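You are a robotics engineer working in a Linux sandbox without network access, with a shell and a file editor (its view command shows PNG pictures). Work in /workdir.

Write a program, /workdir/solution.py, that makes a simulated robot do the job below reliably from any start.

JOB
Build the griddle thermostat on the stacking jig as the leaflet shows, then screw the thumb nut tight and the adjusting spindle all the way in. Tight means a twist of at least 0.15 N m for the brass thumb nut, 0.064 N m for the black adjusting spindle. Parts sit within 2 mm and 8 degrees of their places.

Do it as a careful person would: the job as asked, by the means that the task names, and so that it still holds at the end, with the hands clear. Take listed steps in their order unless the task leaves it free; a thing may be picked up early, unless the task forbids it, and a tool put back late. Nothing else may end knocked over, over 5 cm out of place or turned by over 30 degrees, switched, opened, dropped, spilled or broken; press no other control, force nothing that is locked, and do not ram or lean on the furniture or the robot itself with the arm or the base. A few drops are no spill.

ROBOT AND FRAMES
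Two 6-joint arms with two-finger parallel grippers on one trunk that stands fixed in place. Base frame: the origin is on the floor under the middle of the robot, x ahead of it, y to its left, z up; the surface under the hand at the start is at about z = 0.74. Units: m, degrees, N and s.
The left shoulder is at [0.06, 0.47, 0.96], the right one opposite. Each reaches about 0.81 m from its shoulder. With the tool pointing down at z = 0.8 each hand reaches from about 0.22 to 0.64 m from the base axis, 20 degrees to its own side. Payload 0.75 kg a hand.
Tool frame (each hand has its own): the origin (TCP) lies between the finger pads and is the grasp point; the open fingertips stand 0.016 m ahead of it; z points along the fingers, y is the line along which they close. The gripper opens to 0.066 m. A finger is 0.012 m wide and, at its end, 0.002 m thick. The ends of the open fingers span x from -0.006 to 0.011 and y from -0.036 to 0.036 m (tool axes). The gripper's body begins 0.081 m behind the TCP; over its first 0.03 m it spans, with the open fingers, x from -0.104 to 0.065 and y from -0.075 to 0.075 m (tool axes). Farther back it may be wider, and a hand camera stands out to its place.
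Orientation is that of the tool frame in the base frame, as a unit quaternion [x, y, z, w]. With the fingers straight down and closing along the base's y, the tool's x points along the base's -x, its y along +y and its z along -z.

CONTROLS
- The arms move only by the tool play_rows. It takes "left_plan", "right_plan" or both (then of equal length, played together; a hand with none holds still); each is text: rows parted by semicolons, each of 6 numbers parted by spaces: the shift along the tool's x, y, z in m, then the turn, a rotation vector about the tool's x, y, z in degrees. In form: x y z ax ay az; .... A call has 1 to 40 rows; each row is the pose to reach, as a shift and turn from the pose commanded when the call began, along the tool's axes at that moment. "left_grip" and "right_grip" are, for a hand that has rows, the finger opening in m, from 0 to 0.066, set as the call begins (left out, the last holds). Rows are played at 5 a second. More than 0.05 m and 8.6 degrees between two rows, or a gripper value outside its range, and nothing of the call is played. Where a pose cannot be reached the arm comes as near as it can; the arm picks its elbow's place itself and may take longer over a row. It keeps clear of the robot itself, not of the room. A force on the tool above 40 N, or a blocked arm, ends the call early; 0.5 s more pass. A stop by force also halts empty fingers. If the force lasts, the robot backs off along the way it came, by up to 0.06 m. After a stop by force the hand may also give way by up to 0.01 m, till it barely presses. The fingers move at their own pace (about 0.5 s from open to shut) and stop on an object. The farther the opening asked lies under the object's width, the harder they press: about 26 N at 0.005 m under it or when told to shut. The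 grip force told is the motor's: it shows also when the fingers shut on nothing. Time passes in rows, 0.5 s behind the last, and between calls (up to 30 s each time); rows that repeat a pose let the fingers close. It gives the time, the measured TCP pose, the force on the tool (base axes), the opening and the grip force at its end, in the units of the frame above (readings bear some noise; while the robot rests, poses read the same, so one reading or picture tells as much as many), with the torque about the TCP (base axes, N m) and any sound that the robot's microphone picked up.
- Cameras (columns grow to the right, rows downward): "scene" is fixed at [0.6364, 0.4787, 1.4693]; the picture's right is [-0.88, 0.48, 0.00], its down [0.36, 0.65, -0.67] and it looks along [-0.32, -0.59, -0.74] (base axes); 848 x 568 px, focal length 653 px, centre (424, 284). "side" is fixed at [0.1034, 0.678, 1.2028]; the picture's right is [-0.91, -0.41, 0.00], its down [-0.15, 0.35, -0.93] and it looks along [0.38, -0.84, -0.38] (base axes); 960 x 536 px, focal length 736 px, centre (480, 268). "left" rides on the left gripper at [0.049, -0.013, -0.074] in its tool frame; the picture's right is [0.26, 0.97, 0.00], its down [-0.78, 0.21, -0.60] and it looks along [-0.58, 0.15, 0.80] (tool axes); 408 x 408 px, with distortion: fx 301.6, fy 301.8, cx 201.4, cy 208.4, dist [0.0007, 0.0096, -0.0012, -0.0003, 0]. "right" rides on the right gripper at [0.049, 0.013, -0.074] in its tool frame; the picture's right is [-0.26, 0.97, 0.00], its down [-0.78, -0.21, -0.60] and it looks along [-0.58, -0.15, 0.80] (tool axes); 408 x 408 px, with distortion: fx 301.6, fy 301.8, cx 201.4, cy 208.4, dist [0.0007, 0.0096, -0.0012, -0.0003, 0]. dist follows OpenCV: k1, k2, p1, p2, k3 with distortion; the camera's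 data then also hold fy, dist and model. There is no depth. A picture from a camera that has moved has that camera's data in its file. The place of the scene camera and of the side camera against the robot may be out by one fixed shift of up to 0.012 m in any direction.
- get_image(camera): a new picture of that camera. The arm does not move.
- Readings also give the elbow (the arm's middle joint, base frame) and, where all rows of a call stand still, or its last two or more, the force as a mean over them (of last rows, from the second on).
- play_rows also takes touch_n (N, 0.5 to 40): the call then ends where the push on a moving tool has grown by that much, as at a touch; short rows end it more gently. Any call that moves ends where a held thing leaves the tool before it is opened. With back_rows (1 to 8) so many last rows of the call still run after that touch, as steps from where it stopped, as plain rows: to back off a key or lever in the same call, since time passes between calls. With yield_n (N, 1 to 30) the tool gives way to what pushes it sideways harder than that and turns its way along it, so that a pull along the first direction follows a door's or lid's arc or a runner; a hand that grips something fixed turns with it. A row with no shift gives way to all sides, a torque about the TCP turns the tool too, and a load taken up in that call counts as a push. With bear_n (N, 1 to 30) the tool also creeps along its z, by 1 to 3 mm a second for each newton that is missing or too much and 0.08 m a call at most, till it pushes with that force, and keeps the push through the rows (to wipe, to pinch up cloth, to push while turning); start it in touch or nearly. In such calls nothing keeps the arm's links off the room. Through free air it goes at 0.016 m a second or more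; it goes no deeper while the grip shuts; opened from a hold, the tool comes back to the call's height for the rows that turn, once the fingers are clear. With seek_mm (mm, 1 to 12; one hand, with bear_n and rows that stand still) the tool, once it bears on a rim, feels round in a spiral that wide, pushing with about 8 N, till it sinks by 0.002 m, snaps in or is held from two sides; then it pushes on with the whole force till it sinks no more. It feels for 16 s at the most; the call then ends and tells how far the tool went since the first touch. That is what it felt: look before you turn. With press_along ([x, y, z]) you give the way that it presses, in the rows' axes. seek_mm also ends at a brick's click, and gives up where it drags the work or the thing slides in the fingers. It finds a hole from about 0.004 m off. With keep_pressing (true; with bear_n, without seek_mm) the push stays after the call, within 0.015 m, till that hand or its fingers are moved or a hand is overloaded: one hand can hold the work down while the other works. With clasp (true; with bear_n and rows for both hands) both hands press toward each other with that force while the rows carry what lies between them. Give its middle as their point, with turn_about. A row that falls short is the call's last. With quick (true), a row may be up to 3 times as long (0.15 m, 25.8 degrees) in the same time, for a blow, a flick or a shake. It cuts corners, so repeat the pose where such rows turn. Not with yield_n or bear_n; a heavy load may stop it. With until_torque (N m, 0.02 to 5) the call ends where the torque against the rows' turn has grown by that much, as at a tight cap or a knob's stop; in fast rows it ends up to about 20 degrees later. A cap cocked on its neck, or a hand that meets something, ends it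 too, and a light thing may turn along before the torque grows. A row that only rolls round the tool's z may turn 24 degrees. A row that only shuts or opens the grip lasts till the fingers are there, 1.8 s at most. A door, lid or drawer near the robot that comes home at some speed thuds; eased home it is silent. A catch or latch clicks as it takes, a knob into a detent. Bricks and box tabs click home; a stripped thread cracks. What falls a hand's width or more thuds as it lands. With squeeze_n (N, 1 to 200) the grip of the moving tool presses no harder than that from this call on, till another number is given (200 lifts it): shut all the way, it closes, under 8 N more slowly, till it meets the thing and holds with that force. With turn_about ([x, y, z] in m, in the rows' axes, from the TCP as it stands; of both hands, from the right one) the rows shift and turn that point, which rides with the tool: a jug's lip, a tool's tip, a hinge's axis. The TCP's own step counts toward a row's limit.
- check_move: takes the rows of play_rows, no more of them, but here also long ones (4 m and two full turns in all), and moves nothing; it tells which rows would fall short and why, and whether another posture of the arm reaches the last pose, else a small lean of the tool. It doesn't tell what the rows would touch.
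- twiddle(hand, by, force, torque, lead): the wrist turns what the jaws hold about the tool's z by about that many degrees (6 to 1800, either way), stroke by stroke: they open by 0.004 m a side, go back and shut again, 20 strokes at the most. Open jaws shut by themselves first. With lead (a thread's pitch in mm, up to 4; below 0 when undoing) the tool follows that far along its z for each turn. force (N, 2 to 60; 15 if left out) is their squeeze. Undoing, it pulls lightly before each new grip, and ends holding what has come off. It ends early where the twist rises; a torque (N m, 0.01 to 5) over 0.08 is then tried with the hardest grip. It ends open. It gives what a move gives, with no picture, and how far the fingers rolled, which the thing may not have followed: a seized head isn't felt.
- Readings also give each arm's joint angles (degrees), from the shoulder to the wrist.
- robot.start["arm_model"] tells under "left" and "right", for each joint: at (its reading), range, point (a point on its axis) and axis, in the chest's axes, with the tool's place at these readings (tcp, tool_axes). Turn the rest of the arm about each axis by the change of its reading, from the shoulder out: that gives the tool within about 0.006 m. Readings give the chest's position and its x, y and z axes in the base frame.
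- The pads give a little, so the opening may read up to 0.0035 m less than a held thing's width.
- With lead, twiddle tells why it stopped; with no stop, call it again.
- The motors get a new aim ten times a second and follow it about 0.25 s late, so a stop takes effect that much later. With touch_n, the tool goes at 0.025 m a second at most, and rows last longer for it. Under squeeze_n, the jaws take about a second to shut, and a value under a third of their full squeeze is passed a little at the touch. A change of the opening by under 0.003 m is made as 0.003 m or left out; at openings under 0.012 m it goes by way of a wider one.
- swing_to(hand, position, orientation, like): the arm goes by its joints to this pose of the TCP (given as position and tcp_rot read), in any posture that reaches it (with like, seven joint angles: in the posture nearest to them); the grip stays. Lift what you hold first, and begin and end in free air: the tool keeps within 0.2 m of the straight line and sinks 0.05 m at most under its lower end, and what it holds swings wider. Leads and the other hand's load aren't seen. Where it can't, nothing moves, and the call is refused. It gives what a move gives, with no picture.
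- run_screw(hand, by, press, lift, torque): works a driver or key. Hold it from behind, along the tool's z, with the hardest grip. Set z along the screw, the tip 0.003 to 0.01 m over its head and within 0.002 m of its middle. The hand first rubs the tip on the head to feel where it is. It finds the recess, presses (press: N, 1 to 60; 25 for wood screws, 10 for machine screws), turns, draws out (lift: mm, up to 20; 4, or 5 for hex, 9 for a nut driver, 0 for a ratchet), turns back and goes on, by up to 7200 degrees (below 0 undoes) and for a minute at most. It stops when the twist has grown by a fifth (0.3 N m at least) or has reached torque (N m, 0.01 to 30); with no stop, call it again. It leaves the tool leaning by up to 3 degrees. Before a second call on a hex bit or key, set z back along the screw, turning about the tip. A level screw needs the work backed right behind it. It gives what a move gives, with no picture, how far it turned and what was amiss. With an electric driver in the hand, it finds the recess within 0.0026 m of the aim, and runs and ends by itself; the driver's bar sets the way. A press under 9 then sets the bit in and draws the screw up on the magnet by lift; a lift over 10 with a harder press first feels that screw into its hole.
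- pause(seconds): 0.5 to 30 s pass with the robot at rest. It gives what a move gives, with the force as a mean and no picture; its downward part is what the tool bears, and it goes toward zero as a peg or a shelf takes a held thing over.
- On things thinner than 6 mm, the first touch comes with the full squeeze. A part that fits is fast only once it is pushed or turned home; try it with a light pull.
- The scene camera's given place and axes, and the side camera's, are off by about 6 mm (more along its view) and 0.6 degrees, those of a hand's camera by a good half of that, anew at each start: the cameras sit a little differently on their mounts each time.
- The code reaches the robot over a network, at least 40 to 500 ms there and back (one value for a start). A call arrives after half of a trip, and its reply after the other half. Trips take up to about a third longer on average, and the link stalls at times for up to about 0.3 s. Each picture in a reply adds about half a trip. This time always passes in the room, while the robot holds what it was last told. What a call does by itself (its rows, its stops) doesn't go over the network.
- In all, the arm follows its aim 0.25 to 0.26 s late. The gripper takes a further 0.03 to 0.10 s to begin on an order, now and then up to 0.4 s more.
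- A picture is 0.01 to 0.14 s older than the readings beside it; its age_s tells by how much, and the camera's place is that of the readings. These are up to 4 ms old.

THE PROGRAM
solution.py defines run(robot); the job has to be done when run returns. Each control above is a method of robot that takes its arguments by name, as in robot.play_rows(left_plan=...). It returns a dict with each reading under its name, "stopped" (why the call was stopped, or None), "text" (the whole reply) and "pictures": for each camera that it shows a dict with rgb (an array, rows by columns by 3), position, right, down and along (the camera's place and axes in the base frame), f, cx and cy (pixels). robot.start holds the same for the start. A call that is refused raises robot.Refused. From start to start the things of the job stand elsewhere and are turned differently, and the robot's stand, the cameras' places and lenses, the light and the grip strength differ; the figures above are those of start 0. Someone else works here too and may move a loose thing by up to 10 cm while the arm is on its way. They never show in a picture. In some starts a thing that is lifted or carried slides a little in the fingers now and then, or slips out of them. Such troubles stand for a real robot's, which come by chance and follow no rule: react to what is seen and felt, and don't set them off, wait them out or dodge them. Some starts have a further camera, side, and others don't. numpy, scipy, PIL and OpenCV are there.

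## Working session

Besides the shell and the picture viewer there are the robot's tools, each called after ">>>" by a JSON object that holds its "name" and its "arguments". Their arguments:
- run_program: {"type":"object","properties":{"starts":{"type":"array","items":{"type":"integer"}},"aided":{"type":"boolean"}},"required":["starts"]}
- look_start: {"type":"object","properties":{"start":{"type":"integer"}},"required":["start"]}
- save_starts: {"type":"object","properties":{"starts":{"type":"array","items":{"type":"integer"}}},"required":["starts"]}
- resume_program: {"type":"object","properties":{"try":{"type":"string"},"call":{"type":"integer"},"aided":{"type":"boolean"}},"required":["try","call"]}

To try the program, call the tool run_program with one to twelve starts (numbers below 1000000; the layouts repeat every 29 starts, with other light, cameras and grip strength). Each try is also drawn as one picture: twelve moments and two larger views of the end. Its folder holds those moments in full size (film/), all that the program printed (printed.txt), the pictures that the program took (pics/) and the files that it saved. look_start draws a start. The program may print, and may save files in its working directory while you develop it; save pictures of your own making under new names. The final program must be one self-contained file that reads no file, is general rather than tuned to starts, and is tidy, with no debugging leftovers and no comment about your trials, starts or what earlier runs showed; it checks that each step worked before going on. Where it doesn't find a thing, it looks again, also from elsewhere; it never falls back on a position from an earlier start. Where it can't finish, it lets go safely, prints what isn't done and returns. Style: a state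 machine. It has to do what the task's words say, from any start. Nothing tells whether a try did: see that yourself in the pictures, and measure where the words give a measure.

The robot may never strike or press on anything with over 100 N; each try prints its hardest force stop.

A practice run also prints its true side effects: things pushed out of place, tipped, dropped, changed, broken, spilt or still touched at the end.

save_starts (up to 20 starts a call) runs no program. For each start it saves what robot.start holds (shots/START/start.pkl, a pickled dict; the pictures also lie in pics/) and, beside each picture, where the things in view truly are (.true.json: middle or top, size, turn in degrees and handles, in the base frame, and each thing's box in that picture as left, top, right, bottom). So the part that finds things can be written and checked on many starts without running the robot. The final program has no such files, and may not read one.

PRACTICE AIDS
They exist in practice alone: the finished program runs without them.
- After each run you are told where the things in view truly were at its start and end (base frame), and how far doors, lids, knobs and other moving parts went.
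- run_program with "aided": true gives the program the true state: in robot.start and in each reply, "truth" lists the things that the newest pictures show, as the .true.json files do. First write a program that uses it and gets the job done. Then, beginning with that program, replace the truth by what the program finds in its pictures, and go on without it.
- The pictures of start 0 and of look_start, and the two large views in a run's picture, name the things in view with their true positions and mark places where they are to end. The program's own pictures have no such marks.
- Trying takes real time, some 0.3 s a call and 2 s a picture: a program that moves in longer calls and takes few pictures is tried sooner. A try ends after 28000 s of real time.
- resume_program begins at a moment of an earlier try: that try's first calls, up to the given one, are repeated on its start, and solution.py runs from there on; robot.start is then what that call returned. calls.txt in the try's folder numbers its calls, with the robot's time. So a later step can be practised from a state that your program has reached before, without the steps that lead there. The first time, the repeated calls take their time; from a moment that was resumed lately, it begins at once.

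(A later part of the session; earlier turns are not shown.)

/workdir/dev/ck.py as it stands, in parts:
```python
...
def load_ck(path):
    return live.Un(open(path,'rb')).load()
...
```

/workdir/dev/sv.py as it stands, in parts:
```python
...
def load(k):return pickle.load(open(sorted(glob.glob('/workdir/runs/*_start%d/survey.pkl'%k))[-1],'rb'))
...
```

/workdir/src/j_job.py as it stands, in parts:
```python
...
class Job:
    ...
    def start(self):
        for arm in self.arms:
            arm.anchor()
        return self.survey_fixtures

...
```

```bash
cd /workdir && cat src/h_search.py src/c_view.py; cat dev/lib.py dev/ck.py dev/lk.py dev/t21.py
```

```text
# ---------------------------------------------------------------- finding things in pictures

# For each stuff, set against the table's own: log red/green, log blue/green, log brightness; then their spreads.
TONES = np.array([[[0.36, 0.0, 0.25], [0.1, 0.035, 0.5]], [[0.56, -0.7, 0], [0.14, 0.24, 0.5]],
                  [[0.88, -0.44, 0], [0.15, 0.13, 0.45]], [[0.42, -0.035, 0.65], [0.06, 0.035, 0.35]],
                  [[0.7, -0.18, -0.2], [0.12, 0.07, 0.45]], [[0.37, 0.01, -0.8], [0.1, 0.045, 0.4]],
                  [[0.455, -0.1, 0.4], [0.06, 0.035, 0.6]], [[0.36, 0.06, 0.05], [0.08, 0.04, 0.45]],
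                  [[0, -0.005, -0.2], [0.08, 0.05, 0.8]]], np.float32)
CELL = 0.004
CELLS = np.stack(np.meshgrid(np.arange(0.19, 0.76, CELL), np.arange(-0.6, 0.6, CELL), TABLE_Z), -1)[:, :, 0]


class Sight:
    """A view, and how far each pixel speaks for each stuff rather than for what is known to be there."""

    def __init__(self, view, bodies):
        self.view = view
        rgb = cv2.GaussianBlur(view.rgb.astype(np.float32), (0, 0), 0.7)
        log = np.log(rgb + 6)
        tone = np.dstack([log[..., 0] - log[..., 1], log[..., 2] - log[..., 1], np.log(rgb.mean(2) + 6)])
        teal = (tone[..., 0] < -0.25) & (np.abs(tone[..., 1]) < 0.2) & (tone[..., 2] > 3.8)
        tone -= np.median(tone[teal], 0) if teal.mean() > 0.02 else np.float32([-0.43, -0.01, 4.7])
        like = np.array([np.exp(-0.5 * np.square((tone - mean) / spread) @ np.ones(3, np.float32))
                         for mean, spread in TONES])
        behind = np.full((view.h, view.w), TABLE, np.uint8)
        for shape, T, thing in bodies:
            if thing and thing.kind in FIXTURES:
                self.paint(behind, shape, T, shape.solids[0].stuff, 0)
        there = np.take_along_axis(like, behind[None].astype(int), 0)
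        odds = 100 * (like[:TABLE] - there - 0.015) / (like[:TABLE] + there + 0.06)
        odds[STEEL] = np.where(behind == CREAM, np.maximum(odds[STEEL], odds[STEEL] / 2), odds[STEEL])
        self.odds = np.pad(odds.astype(np.int8), ((0, 0), (1, 1), (1, 1)))
        self.clear = np.pad(np.ones_like(behind), 1)
        for shape, T, thing in bodies:
            if not (thing and thing.kind in FIXTURES):
                self.block(shape, T)

    def narrow(self):
        """Discounts patches of one stuff that are wider than any part."""
        width = int(0.045 * self.view.f / (self.view.T[2, 3] - TABLE_Z)) | 1
        for odds in self.odds:
            odds[:] = np.maximum(odds - 1.5 * np.maximum(cv2.blur(odds.astype(np.float32), (width, width)), 0), -100)
        self.odds *= self.clear.view(np.int8)

    def paint(self, image, shape, T, value, rim, pad=0):
        for solid in shape.solids:
            P = apply(T, solid.rim if shape.step < 0.01 else shape.P)
            P = P[(P - self.view.T[:3, 3]) @ self.view.T[:3, 2] > 0.01]
            if len(P):
                outline = cv2.convexHull(((self.view.project(P) + pad) * 8).astype(np.int32))
                cv2.fillConvexPoly(image, outline, int(value), shift=3)
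                if rim:
                    cv2.polylines(image, [outline], True, int(value), rim, shift=3)

    def block(self, shape, T):
        """Marks the pixels that a known thing takes."""
        self.paint(self.clear, shape, T, 0, 2 if shape.step < 0.01 else 12, 1)
        self.odds *= self.clear.view(np.int8)

    def pixels(self, P):
        u, v = np.moveaxis(self.view.project(P) + 1.5, -1, 0)
        return np.clip(v, 0, self.view.h + 1).astype(int), np.clip(u, 0, self.view.w + 1).astype(int)


def footprint(things):
    """Marks the table's cells that lie under these things."""
    marks = np.zeros(CELLS.shape[:2], np.uint8)
    for thing in things:
        for solid in thing.shape.solids:
            cells = (apply(thing.T, solid.rim) - CELLS[0, 0])[:, :2] / CELL
            cv2.fillConvexPoly(marks, cv2.convexHull((cells * 8).astype(np.int32)), 1, shift=3)
    return marks


def smoothed(marks, width):
    return cv2.blur(marks.astype(np.float32), (int(width / CELL) | 1,) * 2)


def unexplained(sights, things):
    """How much each cell asks for a closer look: most where something small and unknown lies, less if unseen."""
    raised = footprint([t for t in things if t.kind in FIXTURES])
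    P = CELLS + UP * (0.003 + 0.012 * raised[..., None])
    bare, seen = np.zeros((2,) + raised.shape, bool)
    for sight in sights:
        at = sight.pixels(P)
        bare |= sight.odds.max(0)[at] < -35
        seen |= sight.clear[at] > 0
    taken = smoothed(footprint([t for t in things if t.kind not in FIXTURES]), 0.012) > 0
    odd, unseen = seen & ~bare & ~taken, ~seen & ~taken
    small = smoothed(odd, 0.012) * np.maximum(1 - 4 * smoothed(odd, 0.12), 0) * (1 - 0.5 * raised)
    return np.maximum(small, 0.3 * smoothed(unseen, 0.03))


class Ground:
    """The height of the table and of the fixtures on it."""

    def __init__(self, fixtures):
        self.z = np.full((1200, 600), TABLE_Z, np.float32)
        tops = [apply(t.T, solid.rim) for t in fixtures for solid in t.shape.solids]
        for P in sorted(tops, key=lambda P: P[:, 2].max()):
            outline = cv2.convexHull(((P - CELLS[0, 0])[:, :2] / MM * 8).astype(np.int32))
            cv2.fillConvexPoly(self.z, outline, float(P[:, 2].max()), shift=3)
        self.z = cv2.erode(self.z, np.ones((4, 4), np.uint8))

    def gaps(self, shape, poses):
        """How far the shape floats over the ground at each pose."""
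        P = spread_over(poses, shape.P[::3])
        at = np.clip((P - CELLS[0, 0])[..., :2] / MM + 1, 0, (599, 1199)).astype(int)
        return (P[..., 2] - self.z[at[..., 1], at[..., 0]]).min(1)


class Find:
    """A pose at which a thing may be, and how well the pictures' colours and edges bear it out."""

    def __init__(self, search, T, edges, sigma):
        self.kind, self.T, self.sigma = search.kind, T, sigma
        total, self.weight = np.ravel(search.weigh(T[None]))
        self.colour = total / (self.weight + 10)
        adrift = max(abs(search.ground.gaps(search.shape, T[None])[0]) - 1.5 * MM, 0)
        hidden = max(0.7 - max(search.shares(T)), 0) * (not search.large)
        self.edges = edges - min(40 * adrift, 0.2) - hidden
        overturned = self.kind not in TWO_ENDED and T[2, 2] < (-0.5 if self.kind in ROUND else 0.5)
        unusual = int(sigma is search.ASKEW) + int(overturned)
        self.worth = self.edges + 0.5 * min(self.colour, 0.3) + 0.25 * self.colour - 0.03 * unusual


class Search:
    """Looks for one kind of thing in some sights: by colour all over the table, then by its edges."""

    AT_REST, ASKEW = spread_of((3, 3, 0.15), (0.2, 0.2, 7)), spread_of((3, 3, 2), (16, 16, 7))

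    def __init__(self, kind, sights, things, random):
        self.kind, self.shape, self.sights, self.things, self.random = kind, SHAPES[kind], sights, things, random
        self.fixtures = [t for t in things if t.kind in FIXTURES]
        self.large, self.ground = kind not in GRIPS, Ground(self.fixtures)
        pick = random.permutation(len(self.shape.skin))[:240]
        self.P, self.N, self.stuff = self.shape.skin[pick], self.shape.skin_normal[pick], self.shape.skin_stuff[pick]
        self.sign = np.ones(len(pick))
        if kind in FIXTURES:
            around = self.shape.solids[0].corner[..., 1, :].reshape(-1, 3)[[0, 1, 3, 2, 0]]
            around = around + 0.012 * np.sign(around - around[:4].mean(0))
            around = np.concatenate([np.linspace(a, b, 20) for a, b in zip(around, around[1:])])
            self.P[::3], self.N[::3], self.sign[::3] = random.permutation(around), UP, -1

    def weigh(self, poses, count=240):
        """For each pose: the sum of what the pixels say for it, and the weight of those pixels."""
        P, middle = spread_over(poses, self.P[:count]), spread_over(poses, [self.shape.centre])[:, 0]
        total, weight = np.zeros(len(poses)), np.zeros(len(poses))
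        for sight in self.sights:
            view = sight.view
            eye = view.T[:3, 3] - middle
            near = np.flatnonzero(view.shows(view.project(middle), -view.f * self.shape.reach / norm(eye).min()))
            if len(near):
                facing = np.maximum((unit(eye[near])[:, None] @ poses[near, :3, :3])[:, 0] @ self.N[:count].T, 0)
                at = sight.pixels(P[near])
                total[near] += (facing * sight.odds[(self.stuff[:count],) + at]) @ self.sign[:count] / 100
                weight[near] += (facing * sight.clear[at]).sum(1)
        return total, weight

    def rate(self, poses, count=240):
        total, weight = np.concatenate([self.weigh(poses[k:k + 4000], count) for k in range(0, len(poses), 4000)], 1)
        return total / np.sqrt((weight + 0.1 * count) * 0.25 * count)

    def shares(self, T):
        """How much of the thing each sight could show."""
        return [sight.clear[sight.pixels(apply(T, self.P))].mean() for sight in self.sights]

    def seeds(self, stuff, height):
        """Points at which the sights agree that this stuff shows, taken from many places."""
        allowed = smoothed(footprint([t for t in self.things if t.kind == 'leaflet']), 0.02) == 0
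        if self.large:
            allowed[1::2], allowed[:, 1::2] = False, False
        raised = smoothed(footprint(self.fixtures), 0.02) > 0
        points = np.concatenate([CELLS[allowed & (raised | (lift == 0))] + UP * (height - TABLE_Z + lift)
                                 for lift in (0, 0.008, 0.016)])
        votes = sum(s.odds[(stuff,) + s.pixels(points)].astype(int) for s in self.sights)
        points = points[np.argsort(-votes)[:np.count_nonzero(votes > 20)]]
        tile = (points[:, :2] // (0.064 if self.large else 0.024)) @ (1, 100)
        rank = np.zeros(len(points))
        for k in np.unique(tile):
            rank[tile == k] = np.arange(np.count_nonzero(tile == k))
        return points[np.argsort(rank + 0.02 * np.arange(len(points)))[:1500 if self.large else 300]]

    def rough(self, rest, stuff):
        """The best poses on a grid, all resting alike, that stand clear of each other."""
        skin = self.shape.skin[self.shape.skin_stuff == stuff]
        anchor = skin[norm(skin - (skin.mean(0) + rest[2, :3] * self.shape.reach * 0.2)).argmin()]
        grid = self.seeds(stuff, apply(rest, anchor)[2])
        if not len(grid):
            return []
        upright = self.kind in ROUND and abs(rest[2, 2]) > 0.95
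        yaws = np.arange(0, 1 if upright else 360, 18 if self.kind in ROUND else 10) * DEG
        poses = np.array([pose(R=rot_z(a) @ rest[:3, :3]) @ pose(-anchor) for a in yaws])[None].repeat(len(grid), 0)
        poses[..., :3, 3] += grid[:, None]
        poses = poses.reshape(-1, 4, 4)
        score = self.rate(poses, 60)
        ends = spread_over(poses, self.shape.centre + np.outer((-0.5, 0.5), (self.shape.reach, 0, 0)))
        found = []
        while len(found) < 5 and score.max() > 0.03:
            best = score.argmax()
            found.append(poses[best])
            score[norm((ends - ends[best])[..., :2]).max(1) < self.shape.reach * 0.7] = 0
        return found

    def closer(self, T, sigma, axes=None):
        """Improves a pose by colour, with ever narrower random trials: on the ground, or along the given axes."""
        spread = sigma * (1 + self.large * np.array([1.5, 1.5, 0, 0, 0, 0]))
        frame = both(np.eye(3) if axes is None else axes)
        for _ in range(6 if sigma is self.AT_REST else 8):
            own = self.random.normal(size=(100, 6)) * spread
            own[0] = 0
            d, centre = own @ frame.T, apply(T, self.shape.centre)
            poses = np.tile(T, (100, 1, 1))
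            poses[:, :3, :3] = Rotation.from_rotvec(d[:, 3:]).as_matrix() @ T[:3, :3]
            poses[:, :3, 3] = centre + d[:, :3] - poses[:, :3, :3] @ self.shape.centre
            if axes is None:
                poses[:, 2, 3] -= self.ground.gaps(self.shape, poses)
            best = np.argsort(-self.rate(poses))[:14]
            T = nudged_about(T, centre, d[best].mean(0))
            spread = 0.6 * own[best].std(0) + 0.35 * spread
        return poses[best[0]]

    def fit(self, T, sigma, axes=np.eye(3)):
        """Fits a pose to the pictures' edges, and gives the match (0 to 1)."""
        centre = apply(T, self.shape.centre)
        ranked = sorted((norm(s.view.T[:3, 3] - centre) / share, k)
                        for k, (s, share) in enumerate(zip(self.sights, self.shares(T))) if share > 0.3)
        sights = [self.sights[k] for _, k in ranked[:4]]
        others = [(t.shape, t.T) for t in self.fixtures if norm(t.T[:3, 3] - centre) < t.shape.reach + 0.06]
        prior = both(axes) @ np.diag(sigma ** -2.0) @ both(axes).T
        d, match, weight = np.zeros(6), 0.0, 0.0
        for spreads in ((7, 5.5, 4),) * self.large + ((3, 2.2, 1.6), (1.3, 1, 0.9, 0.9)):
            traces = [Trace(s.view, self.shape, nudged_about(T, centre, d), others) for s in sights]
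            for sight, trace in zip(sights, traces):
                trace.weight = trace.weight * sight.clear[sight.pixels(trace.P)]
            for spread in spreads:
                H, g, match, weight = prior, -prior @ d, 0.0, 0.0
                for trace in (t for t in traces if t.weight.sum() > 5):
                    trace.place(nudged_about(T, centre, d))
                    offset, trust = trace.measure(spread)
                    J = trace.jacobian(centre + d[:3])
                    weighted = J.T * (trust * 0.2 / spread ** 2)
                    H, g = H + weighted @ J, g + weighted @ offset
                    match, weight = match + trace.match @ trace.weight, weight + trace.weight.sum()
                d = d + np.linalg.solve(H, g)
        return nudged_about(T, centre, d), match / (weight + 10)

    def refine(self, T):
        return [Find(self, *self.fit(self.closer(T, sigma), sigma), sigma)
                for sigma in ((self.AT_REST,) if self.large else (self.AT_REST, self.ASKEW))]

    def mistakes(self):
        """The turns about its middle after which the thing looks much the same."""
        if self.kind in TWO_ENDED + ('leaflet',):
            return []
        turns = [rot_x(np.pi)] if self.kind in ROUND else [rot_z(np.pi)]
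        if self.kind in STRIPS:
            turns += [rot_x(a * DEG) for a in (180, 35, -35)]
        return [turned_about(pose(), self.shape.centre, R) for R in turns]

    def finds(self, hints=()):
        """The likely places of this kind of thing, the best first."""
        found = [f for T in hints for f in self.refine(T)]
        for stuff in np.flatnonzero(np.bincount(self.stuff) > 0.15 * len(self.stuff)):
            starts = [T for rest in RESTS[self.kind] for T in self.rough(rest, stuff)]
            rates = self.rate(np.array(starts)) if starts else np.zeros(0)
            for k in np.argsort(-rates)[:4 if self.large else 6]:
                if rates[k] > 0.3 * rates.max():
                    found += self.refine(starts[k])
        best = max(found, key=lambda f: f.worth, default=None)
        for turn in self.mistakes() if best else ():
            found += self.refine(best.T @ turn)
        return sorted(found, key=lambda f: -f.worth)


class LeafletSearch(Search):
    """Looks for the leaflet, which stands behind the work and faces the robot, by its lower rim."""

    def __init__(self, kind, sights, things, random):
        super().__init__(kind, sights, [], random)
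        foot, top = self.shape.solids[0].corner[1, 0]
        across, up = random.uniform(-1, 1, 240) * foot[0], random.uniform(0, 0.15, 240)
        up[0::4], up[1::4] = 0.02, 0
        across[2::4] = np.sign(across[2::4]) * (foot[0] + 0.016)
        across[3::4] = np.sign(across[3::4]) * (foot[0] - 0.016)
        self.P = foot + (top - foot) * up[:, None]
        self.P[:, 0], self.P[1::4, 1] = across, foot[1] - 0.008
        self.sign[1::4], self.sign[2::4] = -1, -1
        self.N[:] = unit(UP - [0, 1, 0])

    def rough(self, rest, stuff):
        places = itertools.product(np.arange(0.6, 1, 0.012), np.arange(-0.3, 0.31, 0.03), np.arange(-114, -65, 4))
        poses = np.array([pose([x, y, 0], rot_z(yaw * DEG)) @ rest for x, y, yaw in places])
        return [poses[self.rate(poses, 64).argmax()]]
# ---------------------------------------------------------------- pictures and edge fitting

TO_OPPONENT = np.array([[0.33, 0.42, 0.25], [0.8, -0.8, 0.0], [0.3, 0.3, -0.6]], np.float32)
WAYS = 8


class View:
    """One picture, free of distortion, with the pose T of its camera."""

    def __init__(self, pic):
        self.f, self.c = pic['f'], np.array([pic['cx'], pic['cy']], float)
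        rgb = np.ascontiguousarray(pic['rgb'][..., :3])
        self.h, self.w = rgb.shape[:2]
        if pic.get('dist') is not None:
            K = np.array([[self.f, 0, self.c[0]], [0, pic['fy'], self.c[1]], [0, 0, 1]])
            plain = np.array([[self.f, 0, self.c[0]], [0, self.f, self.c[1]], [0, 0, 1]])
            maps = cv2.initUndistortRectifyMap(K, np.array(pic['dist']), None, plain, (self.w, self.h), cv2.CV_32FC1)
            rgb = cv2.remap(rgb, *maps, cv2.INTER_CUBIC, borderMode=cv2.BORDER_REPLICATE)
        self.rgb = rgb
        u, _, vt = np.linalg.svd(np.array([pic['right'], pic['down'], pic['along']]).T)
        self.T = pose(pic['position'], u @ vt)
        self._img = self._ways = None

    @property
    def img(self):
        if self._img is None:
            self._img = cv2.GaussianBlur(self.rgb.astype(np.float32) @ TO_OPPONENT.T, (0, 0), 0.6)
        return self._img

    @property
    def ways(self):
        """For each of a few directions, how clear an edge runs across it at each pixel (0 to 1)."""
        if self._ways is None:
            gx, gy = (cv2.Sobel(self.img, cv2.CV_32F, *d, scale=0.125) for d in ((1, 0), (0, 1)))
            xx, xy, yy = (gx * gx).sum(2), (gx * gy).sum(2), (gy * gy).sum(2)
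            total = xx + yy + 1e-6
            strength = total / (total + 36)
            self._ways = np.empty((WAYS, self.h, self.w), np.float32)
            for k in range(WAYS):
                c, s = np.cos(k * np.pi / WAYS), np.sin(k * np.pi / WAYS)
                self._ways[k] = strength * ((c * c * xx + 2 * c * s * xy + s * s * yy) / total) ** 4
        return self._ways

    def forget(self):
        self._img = self._ways = None

    def project(self, P):
        C = (P - self.T[:3, 3]) @ self.T[:3, :3]
        return C[..., :2] / np.maximum(C[..., 2:], 1e-4) * self.f + self.c

    def ray(self, uv):
        xy = (np.asarray(uv, float) - self.c) / self.f
        return unit(np.concatenate([xy, np.ones_like(xy[..., :1])], -1) @ self.T[:3, :3].T)

    def on_plane(self, uv, z):
        D = self.ray(uv)
        return self.T[:3, 3] + D * ((z - self.T[2, 3]) / np.minimum(D[..., 2], -1e-3))[..., None]

    def shows(self, uv, margin=2):
        return (uv >= margin).all(-1) & (uv[..., 0] < self.w - 1 - margin) & (uv[..., 1] < self.h - 1 - margin)


class Trace:
    """The edges that a shape at pose T shows in a view."""

    def __init__(self, view, shape, T, others=(), every=1):
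        eye = view.T[:3, 3]
        own_eye = apply(inv(T), eye)
        P, tangent, weight, out, keep = shape.outline(own_eye, T[2, :3])
        index = np.flatnonzero(keep)[::every]
        index = index[view.shows(view.project(apply(T, P[index])))]
        index = index[~shape.hides(P[index] + 0.15 * MM * unit(own_eye - P[index]), own_eye)]
        for other, place in others:
            to_other = inv(place)
            index = index[~other.hides(apply(to_other @ T, P[index]), apply(to_other, eye))]
        self.view, self.index = view, index
        self.own, self.own_tangent, self.own_out, self.weight = P[index], tangent[index], out[index], weight[index]
        self.place(T)

    def place(self, T):
        view = self.view
        self.P = apply(T, self.own)
        self.uv = view.project(self.P)
        along = view.project(self.P + 0.1 * MM * self.own_tangent @ T[:3, :3].T) - self.uv
        self.length = norm(along) / (0.1 * MM)
        self.normal = unit(along) @ np.array([[0, 1], [-1, 0]])

    def measure(self, spread):
        """Looks across each edge sample for the picture's edge: offsets in pixels, and trust in them."""
        view = self.view
        if not len(self.uv):
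            return np.zeros(0), np.zeros(0)
        step = 0.5 if spread < 2.1 else 1.0
        s = np.arange(-np.ceil(2.2 * spread + 1.5), np.ceil(2.2 * spread + 1.5) + 0.1, step)
        at = (self.uv[:, None] + self.normal[:, None] * s[:, None]).astype(np.float32)
        side = (self.normal[:, None] @ np.array([[0, 0.9], [-0.9, 0]])).astype(np.float32)
        profile = sum(cv2.remap(view.img, at + k * side, None, cv2.INTER_LINEAR, borderMode=cv2.BORDER_REPLICATE)
                      for k in (-1, 0, 1)) / 3
        slope = norm(profile[:, 2:] - profile[:, :-2]) / (2 * step)
        a, b, c = slope[:, :-2], slope[:, 1:-1], slope[:, 2:]
        peak = (b >= a) & (b > c) & view.shows(at[:, 2:-2], 1)
        where = s[2:-2] + step * np.clip(0.5 * (a - c) / np.minimum(a - 2 * b + c, -1e-6), -0.5, 0.5)
        odds = peak * b * b / (b * b + 36) * np.exp(-0.5 * (where / spread) ** 2)
        total = odds.sum(1) + 1e-9
        offset = (odds * where).sum(1) / total
        scatter = (odds * (where - offset[:, None]) ** 2).sum(1) / total
        self.match = odds.max(1)
        return offset, self.weight * total / (total + 0.25) / (1 + 4 * scatter / spread ** 2)

    def slopes(self):
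        """Pixels across the edge for each metre that a sample moves, in the base frame."""
        view = self.view
        C = (self.P - view.T[:3, 3]) @ view.T[:3, :3]
        g = np.c_[self.normal, -np.sum(self.normal * C[:, :2], 1) / C[:, 2]] * (view.f / C[:, 2:])
        return g @ view.T[:3, :3].T

    def jacobian(self, centre):
        """Pixels across the edge for a nudge of the shape about this centre."""
        g = self.slopes()
        return np.c_[g, cross(self.P - centre, g)]


def best_shift(trace, reach, doubt):
    """The shift of the traced edges in their picture that matches best, and the match (0 to 1)."""
    view = trace.view
    shown = view.shows(trace.uv)
    uv, normal, weight = trace.uv[shown], trace.normal[shown], trace.weight[shown]
    if weight.sum() < 6:
        return np.zeros(2), 0.0
    ways = np.pad(view.ways, ((0, 0), (reach, reach + 1), (reach, reach + 1)), constant_values=0.1)
    way = np.round(np.arctan2(normal[:, 1], normal[:, 0]) / np.pi * WAYS).astype(int) % WAYS
    score = np.zeros((2 * reach + 1, 2 * reach + 1), np.float32)
    for (u, v), k, w in zip((uv + 0.5).astype(int), way, weight):
        score += w * ways[k, v:v + 2 * reach + 1, u:u + 2 * reach + 1]
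    score = cv2.GaussianBlur(score, (0, 0), 1.0)
    far = (np.arange(-reach, reach + 1) / doubt) ** 2
    v, u = np.unravel_index((score / (1 + 0.03 * (far + far[:, None]))).argmax(), score.shape)
    return np.array([u - reach, v - reach], float), score[v, u] / weight.sum()
import sys,pickle,glob,json,os,time
sys.path.insert(0,'/workdir/dev')
from plot import *
for f in sorted(glob.glob('/workdir/src/*.py')):exec(compile(open(f).read(),f,'exec'))
np.set_printoptions(suppress=True,linewidth=200,precision=2)
NAMES={'stud bracket':'bracket','grey bimetal strip':'bimetal','brown ceramic tube':'tube','white ceramic ring':'ring','brass contact spring':'brass','copper contact spring':'copper','steel top bridge':'bridge','brass thumb nut':'nut','black adjusting spindle':'spindle'}
SHIFT={2:(.05,0),24:(.05,0),23:(.1,0),3:(0,-.05),6:(0,-.05),7:(0,-.05),10:(0,-.05),15:(0,-.05),20:(0,-.1),26:(0,-.2)}
U6=np.array([1e3]*3+[57.296]*3)
def truth(start):
    th={}
    for f in glob.glob(f'/workdir/shots/{start%29}/pics/*.true.json'):
        for t in json.load(open(f))['things']:
            if t['name'] in NAMES:th[(t['name'],tuple(t['centre']))]=t
    return list(th.values())
def true_pose(t):
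    n=NAMES[t['name']];sh=SHAPES[n];R=rot_z(t['yaw']*DEG);c=(sh.P.min(0)+sh.P.max(0))/2
    if n=='spindle':R=rot_z((t['yaw']-90)*DEG)@rot_y(t['tilt']*DEG)
    if n=='copper':R=R@rot_y(-t['tilt']*DEG)
    return pose(np.array(t['centre'])-R@c,R)
def seed(B,start):
    off=np.r_[SHIFT.get(start%29,(0,0)),0];Rm=rot_z(-np.pi/2);out={}
    for n,p in(('jig',(0.492,-0.008,0.754)),('rack',(0.472,0.176,0.74)),('tray',(0.492,-0.230,0.74))):
        out[n]=[B.add(Thing(n,pose(p+off,Rm)),spread_of((2,2,.05),(.03,.03,.5)))]
    for t in truth(start):
        n=NAMES[t['name']];T=true_pose(t);flat=t['tilt']==0
        if flat:T[2,3]=t['foot_top_z'][0]
        out.setdefault(n,[]).append(B.add(Thing(n,T),spread_of((1,1,.15),(.2,.2,2)) if flat else spread_of(1.5,3)))
    return out
def draw(view,bodies,scale=2,box=None,gamma=0.8):
    im=cv2.resize((255*(view.rgb/255.)**gamma).astype(np.uint8),None,fx=scale,fy=scale,interpolation=cv2.INTER_CUBIC)
    items=[b[:2] for b in bodies]
    for k,(sh,T) in enumerate(items):
        if (T[:3,3]-view.T[:3,3])@view.T[:3,2]<0:continue
        t=Trace(view,sh,T,[o for j,o in enumerate(items) if j!=k])
        for u in t.uv:cv2.circle(im,tuple(np.round(((u+0.5)*scale-0.5)*16).astype(int)),int(8+2*scale),(255,0,0),-1,cv2.LINE_AA,4)
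    if box is not None:
        x,y,r=[int(v*scale) for v in box];im=cv2.copyMakeBorder(im,r,r,r,r,0);x=np.clip(x,0,im.shape[1]-2*r);y=np.clip(y,0,im.shape[0]-2*r);im=im[y:y+2*r,x:x+2*r]
    return im
"""helpers: load checkpoints and looks offline"""
import live
from lib import *
def load_ck(path):
    return live.Un(open(path,'rb')).load()
def looks(run):
    f=open('/workdir/runs/'+run+'/looks.pkl','rb')
    while 1:
        try:yield pickle.load(f)
        except Exception:return
def view_of(l):
    n,cur,jpg,T,ff,c,th,arm,tool,op=l[:10]
    return View(dict(rgb=cv2.imdecode(jpg,1),f=ff,cx=c[0],cy=c[1],right=T[:3,0],down=T[:3,1],along=T[:3,2],position=T[:3,3]))
from builtins import print
"""lk.py RUNDIR i j k ... -> v/a.png with overlays"""
from lib import *
d=glob.glob('/workdir/runs/'+sys.argv[1]+'*')[-1] if '/' not in sys.argv[1] else sys.argv[1];want=[a for a in sys.argv[2:] if a[0]!='-'];f=open(d+'/looks.pkl','rb');ims={};raw='-r' in sys.argv;big='-b' in sys.argv
while 1:
    try:n,cur,jpg,T,ff,c,th,arm,tool,op=pickle.load(f)
    except Exception:break
    if str(n) in want:
        v=View(dict(rgb=cv2.imdecode(jpg,1),f=ff,cx=c[0],cy=c[1],right=T[:3,0],down=T[:3,1],along=T[:3,2],position=T[:3,3]))
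        B=[(SHAPES[k],P) for k,P in th if k!='leaflet']+[(FINGERS[s][0],tool@pose([0,s*op/2,0])) for s in(-1,1)]
        im=draw(v,[] if raw else B,2);im=im[100:660,128:688] if not big else cv2.resize(im,(560,560),interpolation=cv2.INTER_AREA)
        im=np.ascontiguousarray(im);cv2.putText(im,'%d %s'%(n,cur),(5,18),0,.6,(255,255,0),2);ims[str(n)]=im
grid([ims[w] for w in want if w in ims],min(3,len(ims)),'/workdir/v/a.png')
from sv import *
STACK=(('bracket',0),('bimetal',2.5),('tube',3.7),('ring',3.7),('brass',11.7),('ring',12.8),('copper',20.8),('ring',21.9),('bridge',30.1),('nut',32.57),('spindle',23.7))
def tp(t,k):
    T=true_pose(t);n=NAMES[t['name']];sh=SHAPES[n];c=np.array(t['centre'])
    if n=='bridge' and t['tilt']>3:
        R={7:rot_x(-42*DEG),14:rot_x(-34*DEG),26:rot_y(13*DEG),17:rot_y(10*DEG),24:rot_y(8*DEG)}.get(k,rot_x(np.pi)@rot_y(11*DEG));R=rot_z(t['yaw']*DEG)@R;T=pose(c-R@sh.centre,R)
    if n=='tube' and t['tilt']>45:R=rot_z((t['yaw']-90)*DEG)@rot_y(np.pi/2);T=pose(c-R@sh.centre,R)
    return T
st=pickle.load(open('/workdir/shots/0/start.pkl','rb'))
for k in [int(a) for a in sys.argv[1:]]:
    A=[Arm(Fake(st),h) for h in('left','right')];off=np.r_[SHIFT.get(k,(0,0)),0];Rm=rot_z(-np.pi/2)
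    TH=[Thing(n,pose(p+off,Rm)) for n,p in(('jig',(0.492,-0.008,0.754)),('rack',(0.472,0.176,0.74)),('tray',(0.492,-0.230,0.74)))]
    lf=[t for f in glob.glob(f'/workdir/shots/{k}/pics/*.true.json') for t in json.load(open(f))['things'] if t['name']=='leaflet']
    if lf:TH.append(Thing('leaflet',pose(lf[0]['centre'][:2]+[.74],rot_z(lf[0]['yaw']*DEG))))
    G=Ground(TH[:3]);loose=[Thing(NAMES[t['name']],tp(t,k)) for t in truth(k)]
    for t in loose:t.own[2,3]-=G.gaps(t.shape,t.T[None])[0]
    TH+=loose;out=[];t0=time.time()
    for kind,z in STACK:
        c=[t for t in loose if t.kind==kind]
        if not c:out.append(kind+' unseen');continue
        p=c[0];loose.remove(p);goal=TH[0].T@pose([44*MM*(kind=='spindle'),0,z*MM]);c=plan_carry(A,p,goal,TH)
        if c is None:
            O=[t for t in TH if t is not p];S1,S2=Stance(A,kind,p.T,O),Stance(A,kind,goal,O,seat=True);n=[(S.scores>-99).sum() for S in(S1,S2)]
            out.append('%s NONE %s yaw %.0f reach %s best %.0f %.0f'%(kind,np.round(p.T[:3,3],3),yaw_of(p.T)/DEG,np.array(n),Carry(S1).score,Carry(S2).score))
        elif c.route!='goal' or c.score<-11 or kind in STRIPS and c.grip.width!=.016:
            out.append('%s %s %s %.0f w%.0f h%.0f'%(kind,c.route,c.arm.name[0],c.score,c.grip.width*1e3,(c.to-goal)[2,3]*1e3*(c.route=='goal')))
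            if 0:
                p.holder=c.arm;p.own=inv(c.grip.T);g,air=plan_handover([a for a in A if a is not c.arm][0],p,c.grip.width,goal,TH);p.holder=None
                out.append('air %s'%(None if g is None else [np.round(x,2).tolist() for x in(apply(c.grip.T,TIP)*1e3,apply(g.T,TIP)*1e3,air[:3,3],(air@c.grip.T)[:3,2],(air@g.T)[:3,2])]))
        p.own=goal
        if kind in("nut","spindle") and 0:s=Strokes(A,kind,goal,5.5 if kind=='nut' else 28,[t for t in TH if t is not p]);out.append('[%s %.0f° l%.0f]'%(s.arm.name[0],(s.arc[0]-s.arc[-1])/DEG,np.arcsin(s.grip.T[2,0])/DEG) if s.score>-np.inf else '[NO STROKES]')
    print(k,'; '.join(out),'%.0fs'%(time.time()-t0),flush=True)
```

```bash
cd /workdir && ls runs | tail -12; ls runs/026_start31 | head -50; grep -n "!!" runs/026_start*/log.txt | cut -c1-260 | head -40
```

```text
024_start30
025_start1
025_start29
025_start30
026_start29
026_start31
026_start33
026_start34
026_start37
026_start38
026_start39
026_start55
calls.txt
ck143_choose.pkl
ck147_pick.pkl
ck158_thread.pkl
ck177_check.pkl
ck180_choose.pkl
ck185_pick.pkl
ck197_choose.pkl
ck201_pick.pkl
ck213_choose.pkl
ck217_pick.pkl
ck229_choose.pkl
ck233_pick.pkl
ck245_choose.pkl
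ck249_pick.pkl
ck261_choose.pkl
ck265_pick.pkl
ck277_choose.pkl
ck281_pick.pkl
ck293_choose.pkl
ck297_pick.pkl
ck309_choose.pkl
ck313_pick.pkl
ck325_choose.pkl
ck329_pick.pkl
ck94_choose.pkl
film
film.png
log.txt
looks.pkl
pics
printed.txt
solution.py
runs/026_start29/log.txt:314:   !! n344 stopped in row 8 (left hand): the held thing left the tool; the commanded pose is now the measured one ['stopped in row 8 (left hand): the held thing left the tool; the commanded pose is now the measured one']
runs/026_start29/log.txt:508:   !! n566 stopped in row 11 (right hand): the torque grew by the amount asked; the commanded pose is now the measured one ['stopped in row 11 (right hand): the torque grew by the amount asked; the commanded pose is now the measure
runs/026_start29/log.txt:510:   !! n570 stopped in row 15 (right hand): the torque grew by the amount asked; the commanded pose is now the measured one ['stopped in row 15 (right hand): the torque grew by the amount asked; the commanded pose is now the measure
runs/026_start29/log.txt:512:   !! n574 stopped in row 25 (right hand): the held thing left the tool; the commanded pose is now the measured one ['stopped in row 25 (right hand): the held thing left the tool; the commanded pose is now the measured one']
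runs/026_start29/log.txt:514:   !! n578 stopped in row 19 (right hand): the held thing left the tool; the commanded pose is now the measured one ['stopped in row 19 (right hand): the held thing left the tool; the commanded pose is now the measured one']
```

```bash
cd /workdir && grep -v "^    look" runs/026_start31/log.txt | sed -n 1,110p | cut -c1-200; sed -n 175,200p runs/026_start31/calls.txt | cut -c1-220
```

```text
== start n0 t0 cpu1 bracket 
== survey_fixtures n2 t2 cpu1 bracket 
   find 1 in 18 : jig [543.3 -25.4 760.1] y-90 t0 3.3s
   find 1 in 18 : leaflet [740.3 78.0 873.6] y-99 t0 1.2s
   find 2 in 18 : rack [523.6 175.2 749.3] y-90 t0; tray [543.0 -230.8 755.0] y-90 t0 4.4s
   shifts ['[-0.6 -3.1 3.3]', '[-2.8 0.3 -4.1]'] bases ['[0.2 -1.1 1.3]', '[-1.3 2.5 -4.8]']
== survey_parts n47 t155 cpu20 bracket 
   find 11 in 22 : brass [523.6 183.6 763.4] y-90 t0; copper [408.5 78.3 747.5] y101 t4; bimetal [481.5 177.1 762.5] y-90 t0; ring [433.0 -106.1 744.0] y1 t0; ring [576.6 -345.8 743.6] y3 t3; ring [63
   find 1 in 25 :  3.1s
   find 1 in 28 :  3.2s
   find 1 in 31 :  3.9s
   find 1 in 34 :  3.5s
   find 1 in 37 :  3.8s
== choose n94 t359 cpu78 bracket 
== survey_parts n94 t359 cpu78 bracket 
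   find 11 in 16 : copper [408.9 78.2 745.9] y101 t3; brass [523.1 183.7 763.5] y-90 t0; ring [633.0 -171.5 744.1] y-4 t0; bimetal [481.1 177.1 762.5] y-90 t0; ring [433.4 -106.2 744.7] y-137 t179; nu
   find 1 in 19 :  0.9s
   find 1 in 22 : ring [576.1 -345.4 744.0] y10 t0 1.3s
== choose n143 t524 cpu108 bracket 
== locate n143 t524 cpu108 bracket bracket
     finds [295.3 -9.9 763.3] y-78 t0 c0.77 e0.70 w1.01 | [295.3 -9.9 763.3] y-78 t0 c0.77 e0.70 w1.01 | [295.4 -10.0 762.4] y-78 t0 c0.76 e0.66 w1.00
   find 1 in 2 : bracket [295.3 -9.9 763.3] y-78 t0 1.1s
== plan n147 t540 cpu110 bracket bracket
   carry goal right score -1.7 tip [0.0 0.0 20.0] z [-0.48  0.13 -0.87] w6 to [543.7 -9.3 754.1] y-90
== pick n147 t540 cpu110 bracket bracket
    glide n150 r err [0.5 -0.9 -0.6 -0.0 0.1 -0.0] F [0.3 1.0 -0.5] op 15.1 ease 18
    glide n152 r err [-0.4 -0.6 1.1 -0.0 -0.1 0.4] F [-1.1 -0.5 -1.0] op 15.1 ease 15
    glide n154 r err [0.4 0.0 0.1 0.0 0.1 -0.1] F [1.1 1.2 -1.0] op 15.1 ease 14
    glide n155 r err [0.8 -0.5 -0.2 -0.1 -0.2 0.1] F [-0.8 -0.8 -0.5] op 15.1 ease 14
    glide n157 r err [1.0 0.4 -1.4 0.1 -0.2 -0.2] F [2.3 1.6 -1.4] op 4.5 ease 17
== route n158 t566 cpu110 bracket bracket
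   carry goal right score -0.8 tip [0.5 0.0 19.9] z [-0.48  0.13 -0.86] w6 to [543.7 -9.3 754.1] y-90
== thread n158 t566 cpu110 bracket bracket
    glide n159 r err [-0.7 -0.9 -1.7 -0.0 0.2 -0.2] F [-0.6 -0.1 -0.6] op 4.5 ease 22
    glide n161 r err [0.7 0.7 -0.1 0.1 -0.5 0.1] F [6.0 4.2 -1.1] op 4.5 ease 19
    glide n163 r err [-2.1 -0.3 -1.8 -0.2 0.1 0.3] F [-6.2 -4.2 -1.1] op 4.5 ease 19
    glide n165 r err [0.4 -2.4 -2.0 -0.2 0.1 0.0] F [-1.0 -0.2 -1.6] op 4.5 ease 20
    dip True trims 5 [-0.6 -0.4 -4.3] F [-5.1 -3.1 2.4]
== lower n172 t590 cpu111 bracket bracket
    glide n174 r err [0.1 0.4 0.8 0.3 -0.0 -0.1] F [-3.4 -4.1 6.8] op 4.5 ease 20
    glide n177 r err [0.9 0.2 1.5 0.2 -0.2 -0.2] F [5.0 3.0 -0.8] op 12.3 ease 19
== check n177 t596 cpu111 bracket bracket
CHECK bracket match 0.61 [ 0.12  0.16  0.   -0.17  0.09 -0.49]
== choose n180 t603 cpu111 bimetal bracket
== locate n180 t603 cpu111 bimetal bimetal
     finds [481.3 176.9 762.5] y-90 t0 c0.78 e0.76 w1.11 | [481.3 176.9 762.5] y-90 t0 c0.79 e0.76 w1.11 | [481.2 177.0 762.6] y-90 t0 c0.79 e0.76 w1.08
   find 1 in 2 : bimetal [481.3 176.9 762.5] y-90 t0 0.8s
== plan n185 t620 cpu113 bimetal bimetal
   carry goal left score -18.2 tip [44.0 0.0 5.2] z [ 0.56  0.32 -0.77] w7 to [543.9 -9.2 772.6] y-90
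== pick n185 t620 cpu121 bimetal bimetal
    glide n187 l err [14.9 10.6 7.2 -0.4 -0.1 2.5] F [-0.6 1.7 -0.9] op 15.7 ease 13
    glide n189 l err [13.9 9.5 6.0 -0.6 0.2 2.2] F [-0.3 0.5 0.1] op 15.7 ease 13
    glide n191 l err [15.9 9.5 6.4 -0.6 -0.1 2.6] F [0.6 -0.7 -1.8] op 15.7 ease 12
    glide n192 l err [14.4 8.7 6.7 -0.4 -0.3 2.0] F [0.0 -1.2 -1.9] op 15.7 ease 12
    glide n193 l err [15.2 9.3 7.0 -0.7 -0.1 2.4] F [0.5 0.5 -2.1] op 15.7 ease 12
    glide n194 l err [15.3 8.8 7.1 -0.7 -0.3 2.4] F [0.2 0.2 -0.4] op 15.7 ease 12
pick: the bimetal is not in the hand as it should be
== recover n195 t654 cpu121 bimetal bimetal
    glide n197 l err [14.4 9.7 7.3 -0.8 -0.4 2.2] F [1.8 -1.1 -0.7] op 12.9 ease 14
== choose n197 t658 cpu121 bimetal bimetal
== locate n197 t658 cpu121 bimetal bimetal
     finds [481.6 176.6 762.4] y-90 t0 c0.79 e0.76 w1.11 | [481.6 176.6 762.4] y-90 t0 c0.79 e0.76 w1.11 | [481.6 176.6 762.7] y-90 t0 c0.79 e0.77 w1.09
   find 1 in 2 : bimetal [481.6 176.6 762.4] y-90 t0 0.9s
== plan n201 t671 cpu123 bimetal bimetal
   carry goal left score -20.0 tip [11.0 0.0 2.4] z [ 0.77  0.   -0.64] w16 to [543.9 -9.2 772.6] y-90
== pick n201 t671 cpu213 bimetal bimetal
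    glide n203 l err [12.5 11.6 5.0 -0.4 -0.1 2.4] F [0.4 -0.7 -1.1] op 24.9 ease 45
    glide n205 l err [13.5 11.0 6.7 -0.7 -0.1 2.4] F [0.5 0.3 -0.5] op 24.9 ease 44
    glide n207 l err [12.2 9.8 5.2 -0.6 0.1 2.4] F [-4.5 0.9 -0.4] op 24.9 ease 44
    glide n208 l err [11.8 10.0 4.1 -0.6 0.3 2.2] F [-3.7 0.8 -0.7] op 24.9 ease 43
    glide n209 l err [12.0 11.1 3.6 -0.5 0.1 2.4] F [-0.9 0.4 -1.4] op 24.9 ease 43
    glide n210 l err [11.6 10.1 4.0 -0.5 0.2 2.3] F [-1.7 1.4 -1.0] op 24.9 ease 43
pick: the bimetal is not in the hand as it should be
== recover n211 t725 cpu213 bimetal bimetal
    glide n213 l err [12.0 9.0 8.5 -0.7 -0.3 2.1] F [1.9 -0.9 0.1] op 22.1 ease 46
== choose n213 t730 cpu213 bimetal bimetal
== locate n213 t730 cpu213 bimetal bimetal
     finds [481.2 176.7 762.4] y-90 t0 c0.76 e0.75 w1.09 | [481.2 176.7 762.4] y-90 t0 c0.75 e0.75 w1.09 | [481.2 176.7 762.2] y-90 t0 c0.76 e0.75 w1.06
   find 1 in 2 : bimetal [481.2 176.7 762.4] y-90 t0 0.9s
== plan n217 t744 cpu215 bimetal bimetal
   carry goal left score -18.8 tip [11.0 0.0 1.7] z [ 0.77  0.   -0.64] w16 to [543.8 -9.2 772.6] y-90
== pick n217 t744 cpu223 bimetal bimetal
    glide n219 l err [14.0 10.5 5.5 -0.6 -0.1 2.4] F [2.0 -0.3 -1.3] op 24.9 ease 45
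    glide n221 l err [11.9 9.4 6.2 -0.7 0.1 2.1] F [-4.6 0.8 -0.7] op 24.9 ease 44
    glide n223 l err [12.1 10.0 6.7 -0.7 -0.0 2.1] F [-4.2 -0.1 0.8] op 24.9 ease 44
    glide n224 l err [12.7 11.1 4.9 -0.6 0.2 2.4] F [2.1 0.3 -1.7] op 24.9 ease 44
    glide n225 l err [12.6 10.6 4.7 -0.5 -0.0 2.3] F [-2.1 0.0 -0.5] op 24.9 ease 44
    glide n226 l err [11.9 9.7 4.6 -0.4 0.1 2.2] F [-1.2 -0.3 -2.0] op 24.9 ease 44
pick: the bimetal is not in the hand as it should be
== recover n227 t778 cpu224 bimetal bimetal
    glide n229 l err [11.4 8.8 6.6 -0.6 -0.3 2.2] F [1.6 -0.8 0.6] op 22.1 ease 46
== choose n229 t783 cpu224 bimetal bimetal
== locate n229 t783 cpu224 bimetal bimetal
     finds [481.1 176.8 762.6] y-90 t0 c0.76 e0.75 w1.09 | [481.1 176.8 762.6] y-90 t0 c0.76 e0.75 w1.09 | [481.0 176.8 763.2] y-90 t1 c0.76 e0.77 w1.08
   find 1 in 2 : bimetal [481.1 176.8 762.6] y-90 t0 1.0s
== plan n233 t797 cpu225 bimetal bimetal
   carry goal left score -19.1 tip [11.0 0.0 0.8] z [ 0.77  0.   -0.64] w16 to [543.7 -9.2 772.6] y-90
== pick n233 t797 cpu235 bimetal bimetal
    glide n235 l err [12.8 9.8 6.2 -0.7 -0.0 2.5] F [1.3 -0.4 -0.4] op 24.9 ease 45
    glide n237 l err [12.5 9.5 6.6 -0.6 0.1 2.4] F [-0.6 0.3 -0.3] op 24.9 ease 44
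    glide n239 l err [11.4 10.2 6.4 -0.6 0.0 2.4] F [-1.3 0.8 -0.2] op 24.9 ease 44
    glide n240 l err [11.0 9.9 5.4 -0.6 0.2 2.2] F [-1.9 1.0 -0.8] op 24.9 ease 44
    glide n241 l err [10.3 9.8 4.9 -0.5 0.3 2.1] F [-2.7 0.7 -0.7] op 24.9 ease 44
    glide n242 l err [11.7 9.9 4.8 -0.5 -0.0 2.3] F [2.6 -0.8 -2.4] op 24.9 ease 44
pick: the bimetal is not in the hand as it should be
== recover n243 t832 cpu235 bimetal bimetal
    glide n245 l err [11.7 8.7 6.7 -0.6 -0.2 2.2] F [1.3 -0.7 -1.0] op 22.1 ease 46
== choose n245 t837 cpu235 bimetal bimetal
== locate n245 t837 cpu235 bimetal bimetal
     finds [480.8 177.4 762.5] y-89 t0 c0.79 e0.76 w1.11 | [480.7 177.4 762.4] y-89 t0 c0.79 e0.76 w1.10 | [480.7 177.4 762.6] y-89 t0 c0.79 e0.76 w1.08
175 591.3 s get_image
176 593.1 s play_rows
177 595.8 s play_rows
178 595.9 s get_image
179 602.6 s play_rows
180 602.8 s get_image
181 610.1 s play_rows
182 616.2 s play_rows
183 616.3 s get_image
184 619.5 s play_rows
185 619.7 s get_image
186 634.6 s play_rows
187 636.7 s play_rows
188 636.9 s get_image
189 639.3 s play_rows
190 639.5 s get_image
191 642.1 s play_rows
192 645.6 s play_rows
193 648.8 s play_rows
194 652.1 s play_rows
195 653.7 s play_rows
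196 655.2 s play_rows
197 658.0 s play_rows
198 664.2 s play_rows
199 664.4 s get_image
200 670.6 s play_rows
```

```bash
cd /workdir/dev && export OPENBLAS_NUM_THREADS=1 && cat > t24.py <<'EOF'
from ck import *
for run in sys.argv[1:]:
  for f in sorted(glob.glob('/workdir/runs/%s/ck*.pkl'%run),key=lambda f:int(os.path.basename(f)[2:].split('_')[0]))[:int(os.environ.get('N',5))]:
    j,n=load_ck(f)
    print(os.path.basename(f),[(a.name[0],np.round(a.q/DEG),np.round((a.aim-a.q)/DEG,1)) for a in j.arms])
EOF
python3 t24.py 026_start31; cd ..; grep -n -B6 -A3 "steps farther" runs/026_start38/log.txt | head -30 | cut -c1-250;  grep -n -B6 -A3 "steps farther" runs/026_start55/log.txt | head -20 | cut -c1-250; python3 - <<'EOF'
import pickle
s=pickle.load(open('/workdir/shots/0/start.pkl','rb'))
print(s.keys()); print(s['text'][:1500]); print(s['arm_model']['left'])
EOF
```

```text
ck94_choose.pkl [('l', array([-25.,  40.,  76.,  31.,  58.,  27.]), array([ 1.8, -1. , -1. , -0.5,  0. , -0.5])), ('r', array([ 20., -23., 127.,   5.,  78.,  19.]), array([ 0. , -0.7, -0.6, -0.1,  0.1, -0. ]))]
ck143_choose.pkl [('l', array([ -2.,  40.,  79., -38.,  51., -64.]), array([ 1.7, -1.3,  0.2, -1.3, -0.6,  0.4])), ('r', array([ 21., -23., 127.,   5.,  77.,  20.]), array([-0.1, -0.6, -0.4, -0.1, -0.1, -0.2]))]
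ck147_pick.pkl [('l', array([ 70.,  44.,  64., -14.,  77.,  17.]), array([ 2.2, -2. ,  2.9, -0.1, -1.9,  0.6])), ('r', array([ 21., -23., 127.,   5.,  77.,  20.]), array([-0.1, -0.6, -0.4, -0.1, -0.1, -0.2]))]
ck158_thread.pkl [('l', array([ 21., -22., 125.,   1.,  77.,  26.]), array([ 1.4, -0.9,  0.7, -0.6, -0.4, -0.8])), ('r', array([ 56.,  32., 102.,  43.,  24., 115.]), array([ 0. , -1.4, -0.4, -0.1,  0.3,  0.2]))]
ck177_check.pkl [('l', array([ 21., -22., 125.,   1.,  77.,  26.]), array([ 1.4, -0.9,  0.7, -0.6, -0.4, -0.8])), ('r', array([ 36.,  56.,  48.,  28.,  54., 131.]), array([ 0. , -1.4, -0.7,  0.2,  0.2, -0.1]))]
104-   find 1 in 22 :  1.2s
105-   find 1 in 25 :  1.3s
106-   find 1 in 28 :  1.6s
107-   find 1 in 31 :  2.1s
108-== choose n217 t666 cpu95 bimetal 
109-== survey_parts n217 t666 cpu95 bimetal 
110:survey_parts: row 1 steps farther than a row can; nothing moved
111-== recover n239 t727 cpu96 bimetal 
112-== choose n239 t727 cpu96 bimetal 
113-== survey_parts n239 t727 cpu96 bimetal 
114:survey_parts: row 1 steps farther than a row can; nothing moved
115-== recover n239 t727 cpu96 bimetal 
116-== choose n239 t727 cpu96 bimetal 
117-== survey_parts n239 t727 cpu96 bimetal 
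118:survey_parts: row 1 steps farther than a row can; nothing moved
119-== recover n239 t727 cpu96 bimetal 
120-== choose n239 t727 cpu96 bimetal 
121-== give_up n239 t727 cpu96 bimetal 
122-Not done: bimetal, tube, ring, brass, ring, copper, ring, bridge, nut, spindle
123-== finish n239 t727 cpu96 bimetal 
124:finish: row 1 steps farther than a row can; nothing moved
125-== recover n239 t727 cpu97 bimetal 
126-== choose n239 t727 cpu97 bimetal 
127-== give_up n239 t727 cpu97 bimetal 
128-Not done: bimetal, tube, ring, brass, ring, copper, ring, bridge, nut, spindle
129-== finish n239 t727 cpu97 bimetal 
130:finish: row 1 steps farther than a row can; nothing moved
131-== recover n239 t727 cpu97 bimetal 
132-== choose n239 t727 cpu97 bimetal 
133-== give_up n239 t727 cpu97 bimetal 
312-== choose n339 t746 cpu83 ring copper
313-== locate n339 t746 cpu83 ring ring
314-    look 175 l cam [-0.0 -0.0 -0.0 0.0 -0.0 0.0] part [0.0 0.0 0.0 0.0 0.0 0.0] 
315-    look 176 l cam [-0.0 -0.0 0.0 0.0 -0.0 0.0] part [0.0 0.0 0.0 0.0 0.0 0.0] 
316-     finds [204.9 395.0 751.0] y90 t91 c-0.16 e0.33 w0.22 | [205.5 394.3 751.1] y-16 t86 c-0.16 e0.31 w0.16
317-   find 1 in 2 :  0.1s
318:locate: row 1 steps farther than a row can; nothing moved
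319-== recover n348 t769 cpu83 ring ring
320-== choose n348 t769 cpu83 ring ring
321-== survey_parts n348 t769 cpu83 ring ring
322:survey_parts: row 1 steps farther than a row can; nothing moved
323-== recover n348 t769 cpu83 ring ring
324-== choose n348 t769 cpu83 ring ring
325-== survey_parts n348 t769 cpu83 ring ring
326:survey_parts: row 1 steps farther than a row can; nothing moved
327-== recover n348 t769 cpu84 ring ring
328-== choose n348 t769 cpu84 ring ring
329-== survey_parts n348 t769 cpu84 ring ring
330:survey_parts: row 1 steps farther than a row can; nothing moved
331-== recover n348 t769 cpu84 ring ring
dict_keys(['stopped', 'text', 't', 'left_position', 'left_tcp_rot', 'left_ft_force', 'left_torque', 'left_opening', 'left_gripper_force', 'left_joint angles', 'left_elbow', 'right_position', 'right_tcp_rot', 'right_ft_force', 'right_torque', 'right_opening', 'right_gripper_force', 'right_joint angles', 'right_elbow', 'chest position', 'chest axes', 'pictures', 'arm_model'])
t: 0.0
left_position: [0.326, 0.1358, 0.994]
left_tcp_rot: [0.002, 1.0, 0.009, -0.008]
left_ft_force: [-0.4, 0.5, 0.0]
left_torque: [0.05, 0.01, -0.06]
left_opening: 0.066
left_gripper_force: 0.1
left_joint angles: [51.4, 14.9, 0.0, 83.0, 0.1, 83.5, 51.2]
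left_elbow: [0.1439, 0.3651, 1.2351]
right_position: [0.3766, -0.1788, 0.992]
right_tcp_rot: [-0.003, 1.0, -0.007, -0.008]
right_ft_force: [0.0, 0.3, -0.7]
right_torque: [-0.01, -0.03, 0.0]
right_opening: 0.066
right_gripper_force: 0.1
right_joint angles: [42.6, 15.5, 0.0, 82.5, 0.0, 83.3, 42.3]
right_elbow: [0.1608, -0.377, 1.2329]
chest position: [-0.0001, -0.0003, 0.9601]
chest axes: [[1.0, -0.0002, 0.0], [0.0002, 1.0, 0.0], [0.0, 0.0, 1.0]]
{'at': [51.44, 14.86, 0.0, 82.96, 0.1, 83.51, 51.22], 'range': [[-175.0, 175.0], [-104.0, 70.0], [0.0, 0.0], [2.0, 178.0], [-175.0, 175.0], [-105.0, 126.0], [-175.0, 175.0]], 'point': [[0.06, 0.47, -0.048], [0.06, 0.47, 0.0], [0.06, 0.47, 0.0], [0.1438, 0.3648, 0.2747], [0.2673, 0.2099, 0.2475], [0.3291, 0.1324, 0.2339], [0.3274, 0.1342, 0.1292]], 'axis': [[0.0, 0.0, -1.0], [0.782, 0.6233, 0.0], [0.0, 0.0, 0.0], [0.782, 0.6233, 0.0], [-0.6175, 0.7747, 0.136], [0.7819, 0.6235, -0.0016], [0.0157, -0.0171, 0.9997]], 'slides': [False, False, False, False, False, False, False], 'tcp': [0.326, 0.1358, 0.0342], 'tool_axes': [[-0.9999, 0.0028, 0.015], [0.003, 0.9999, 0.017], [-0.0149, 0.0171, -0.9997]]}
```

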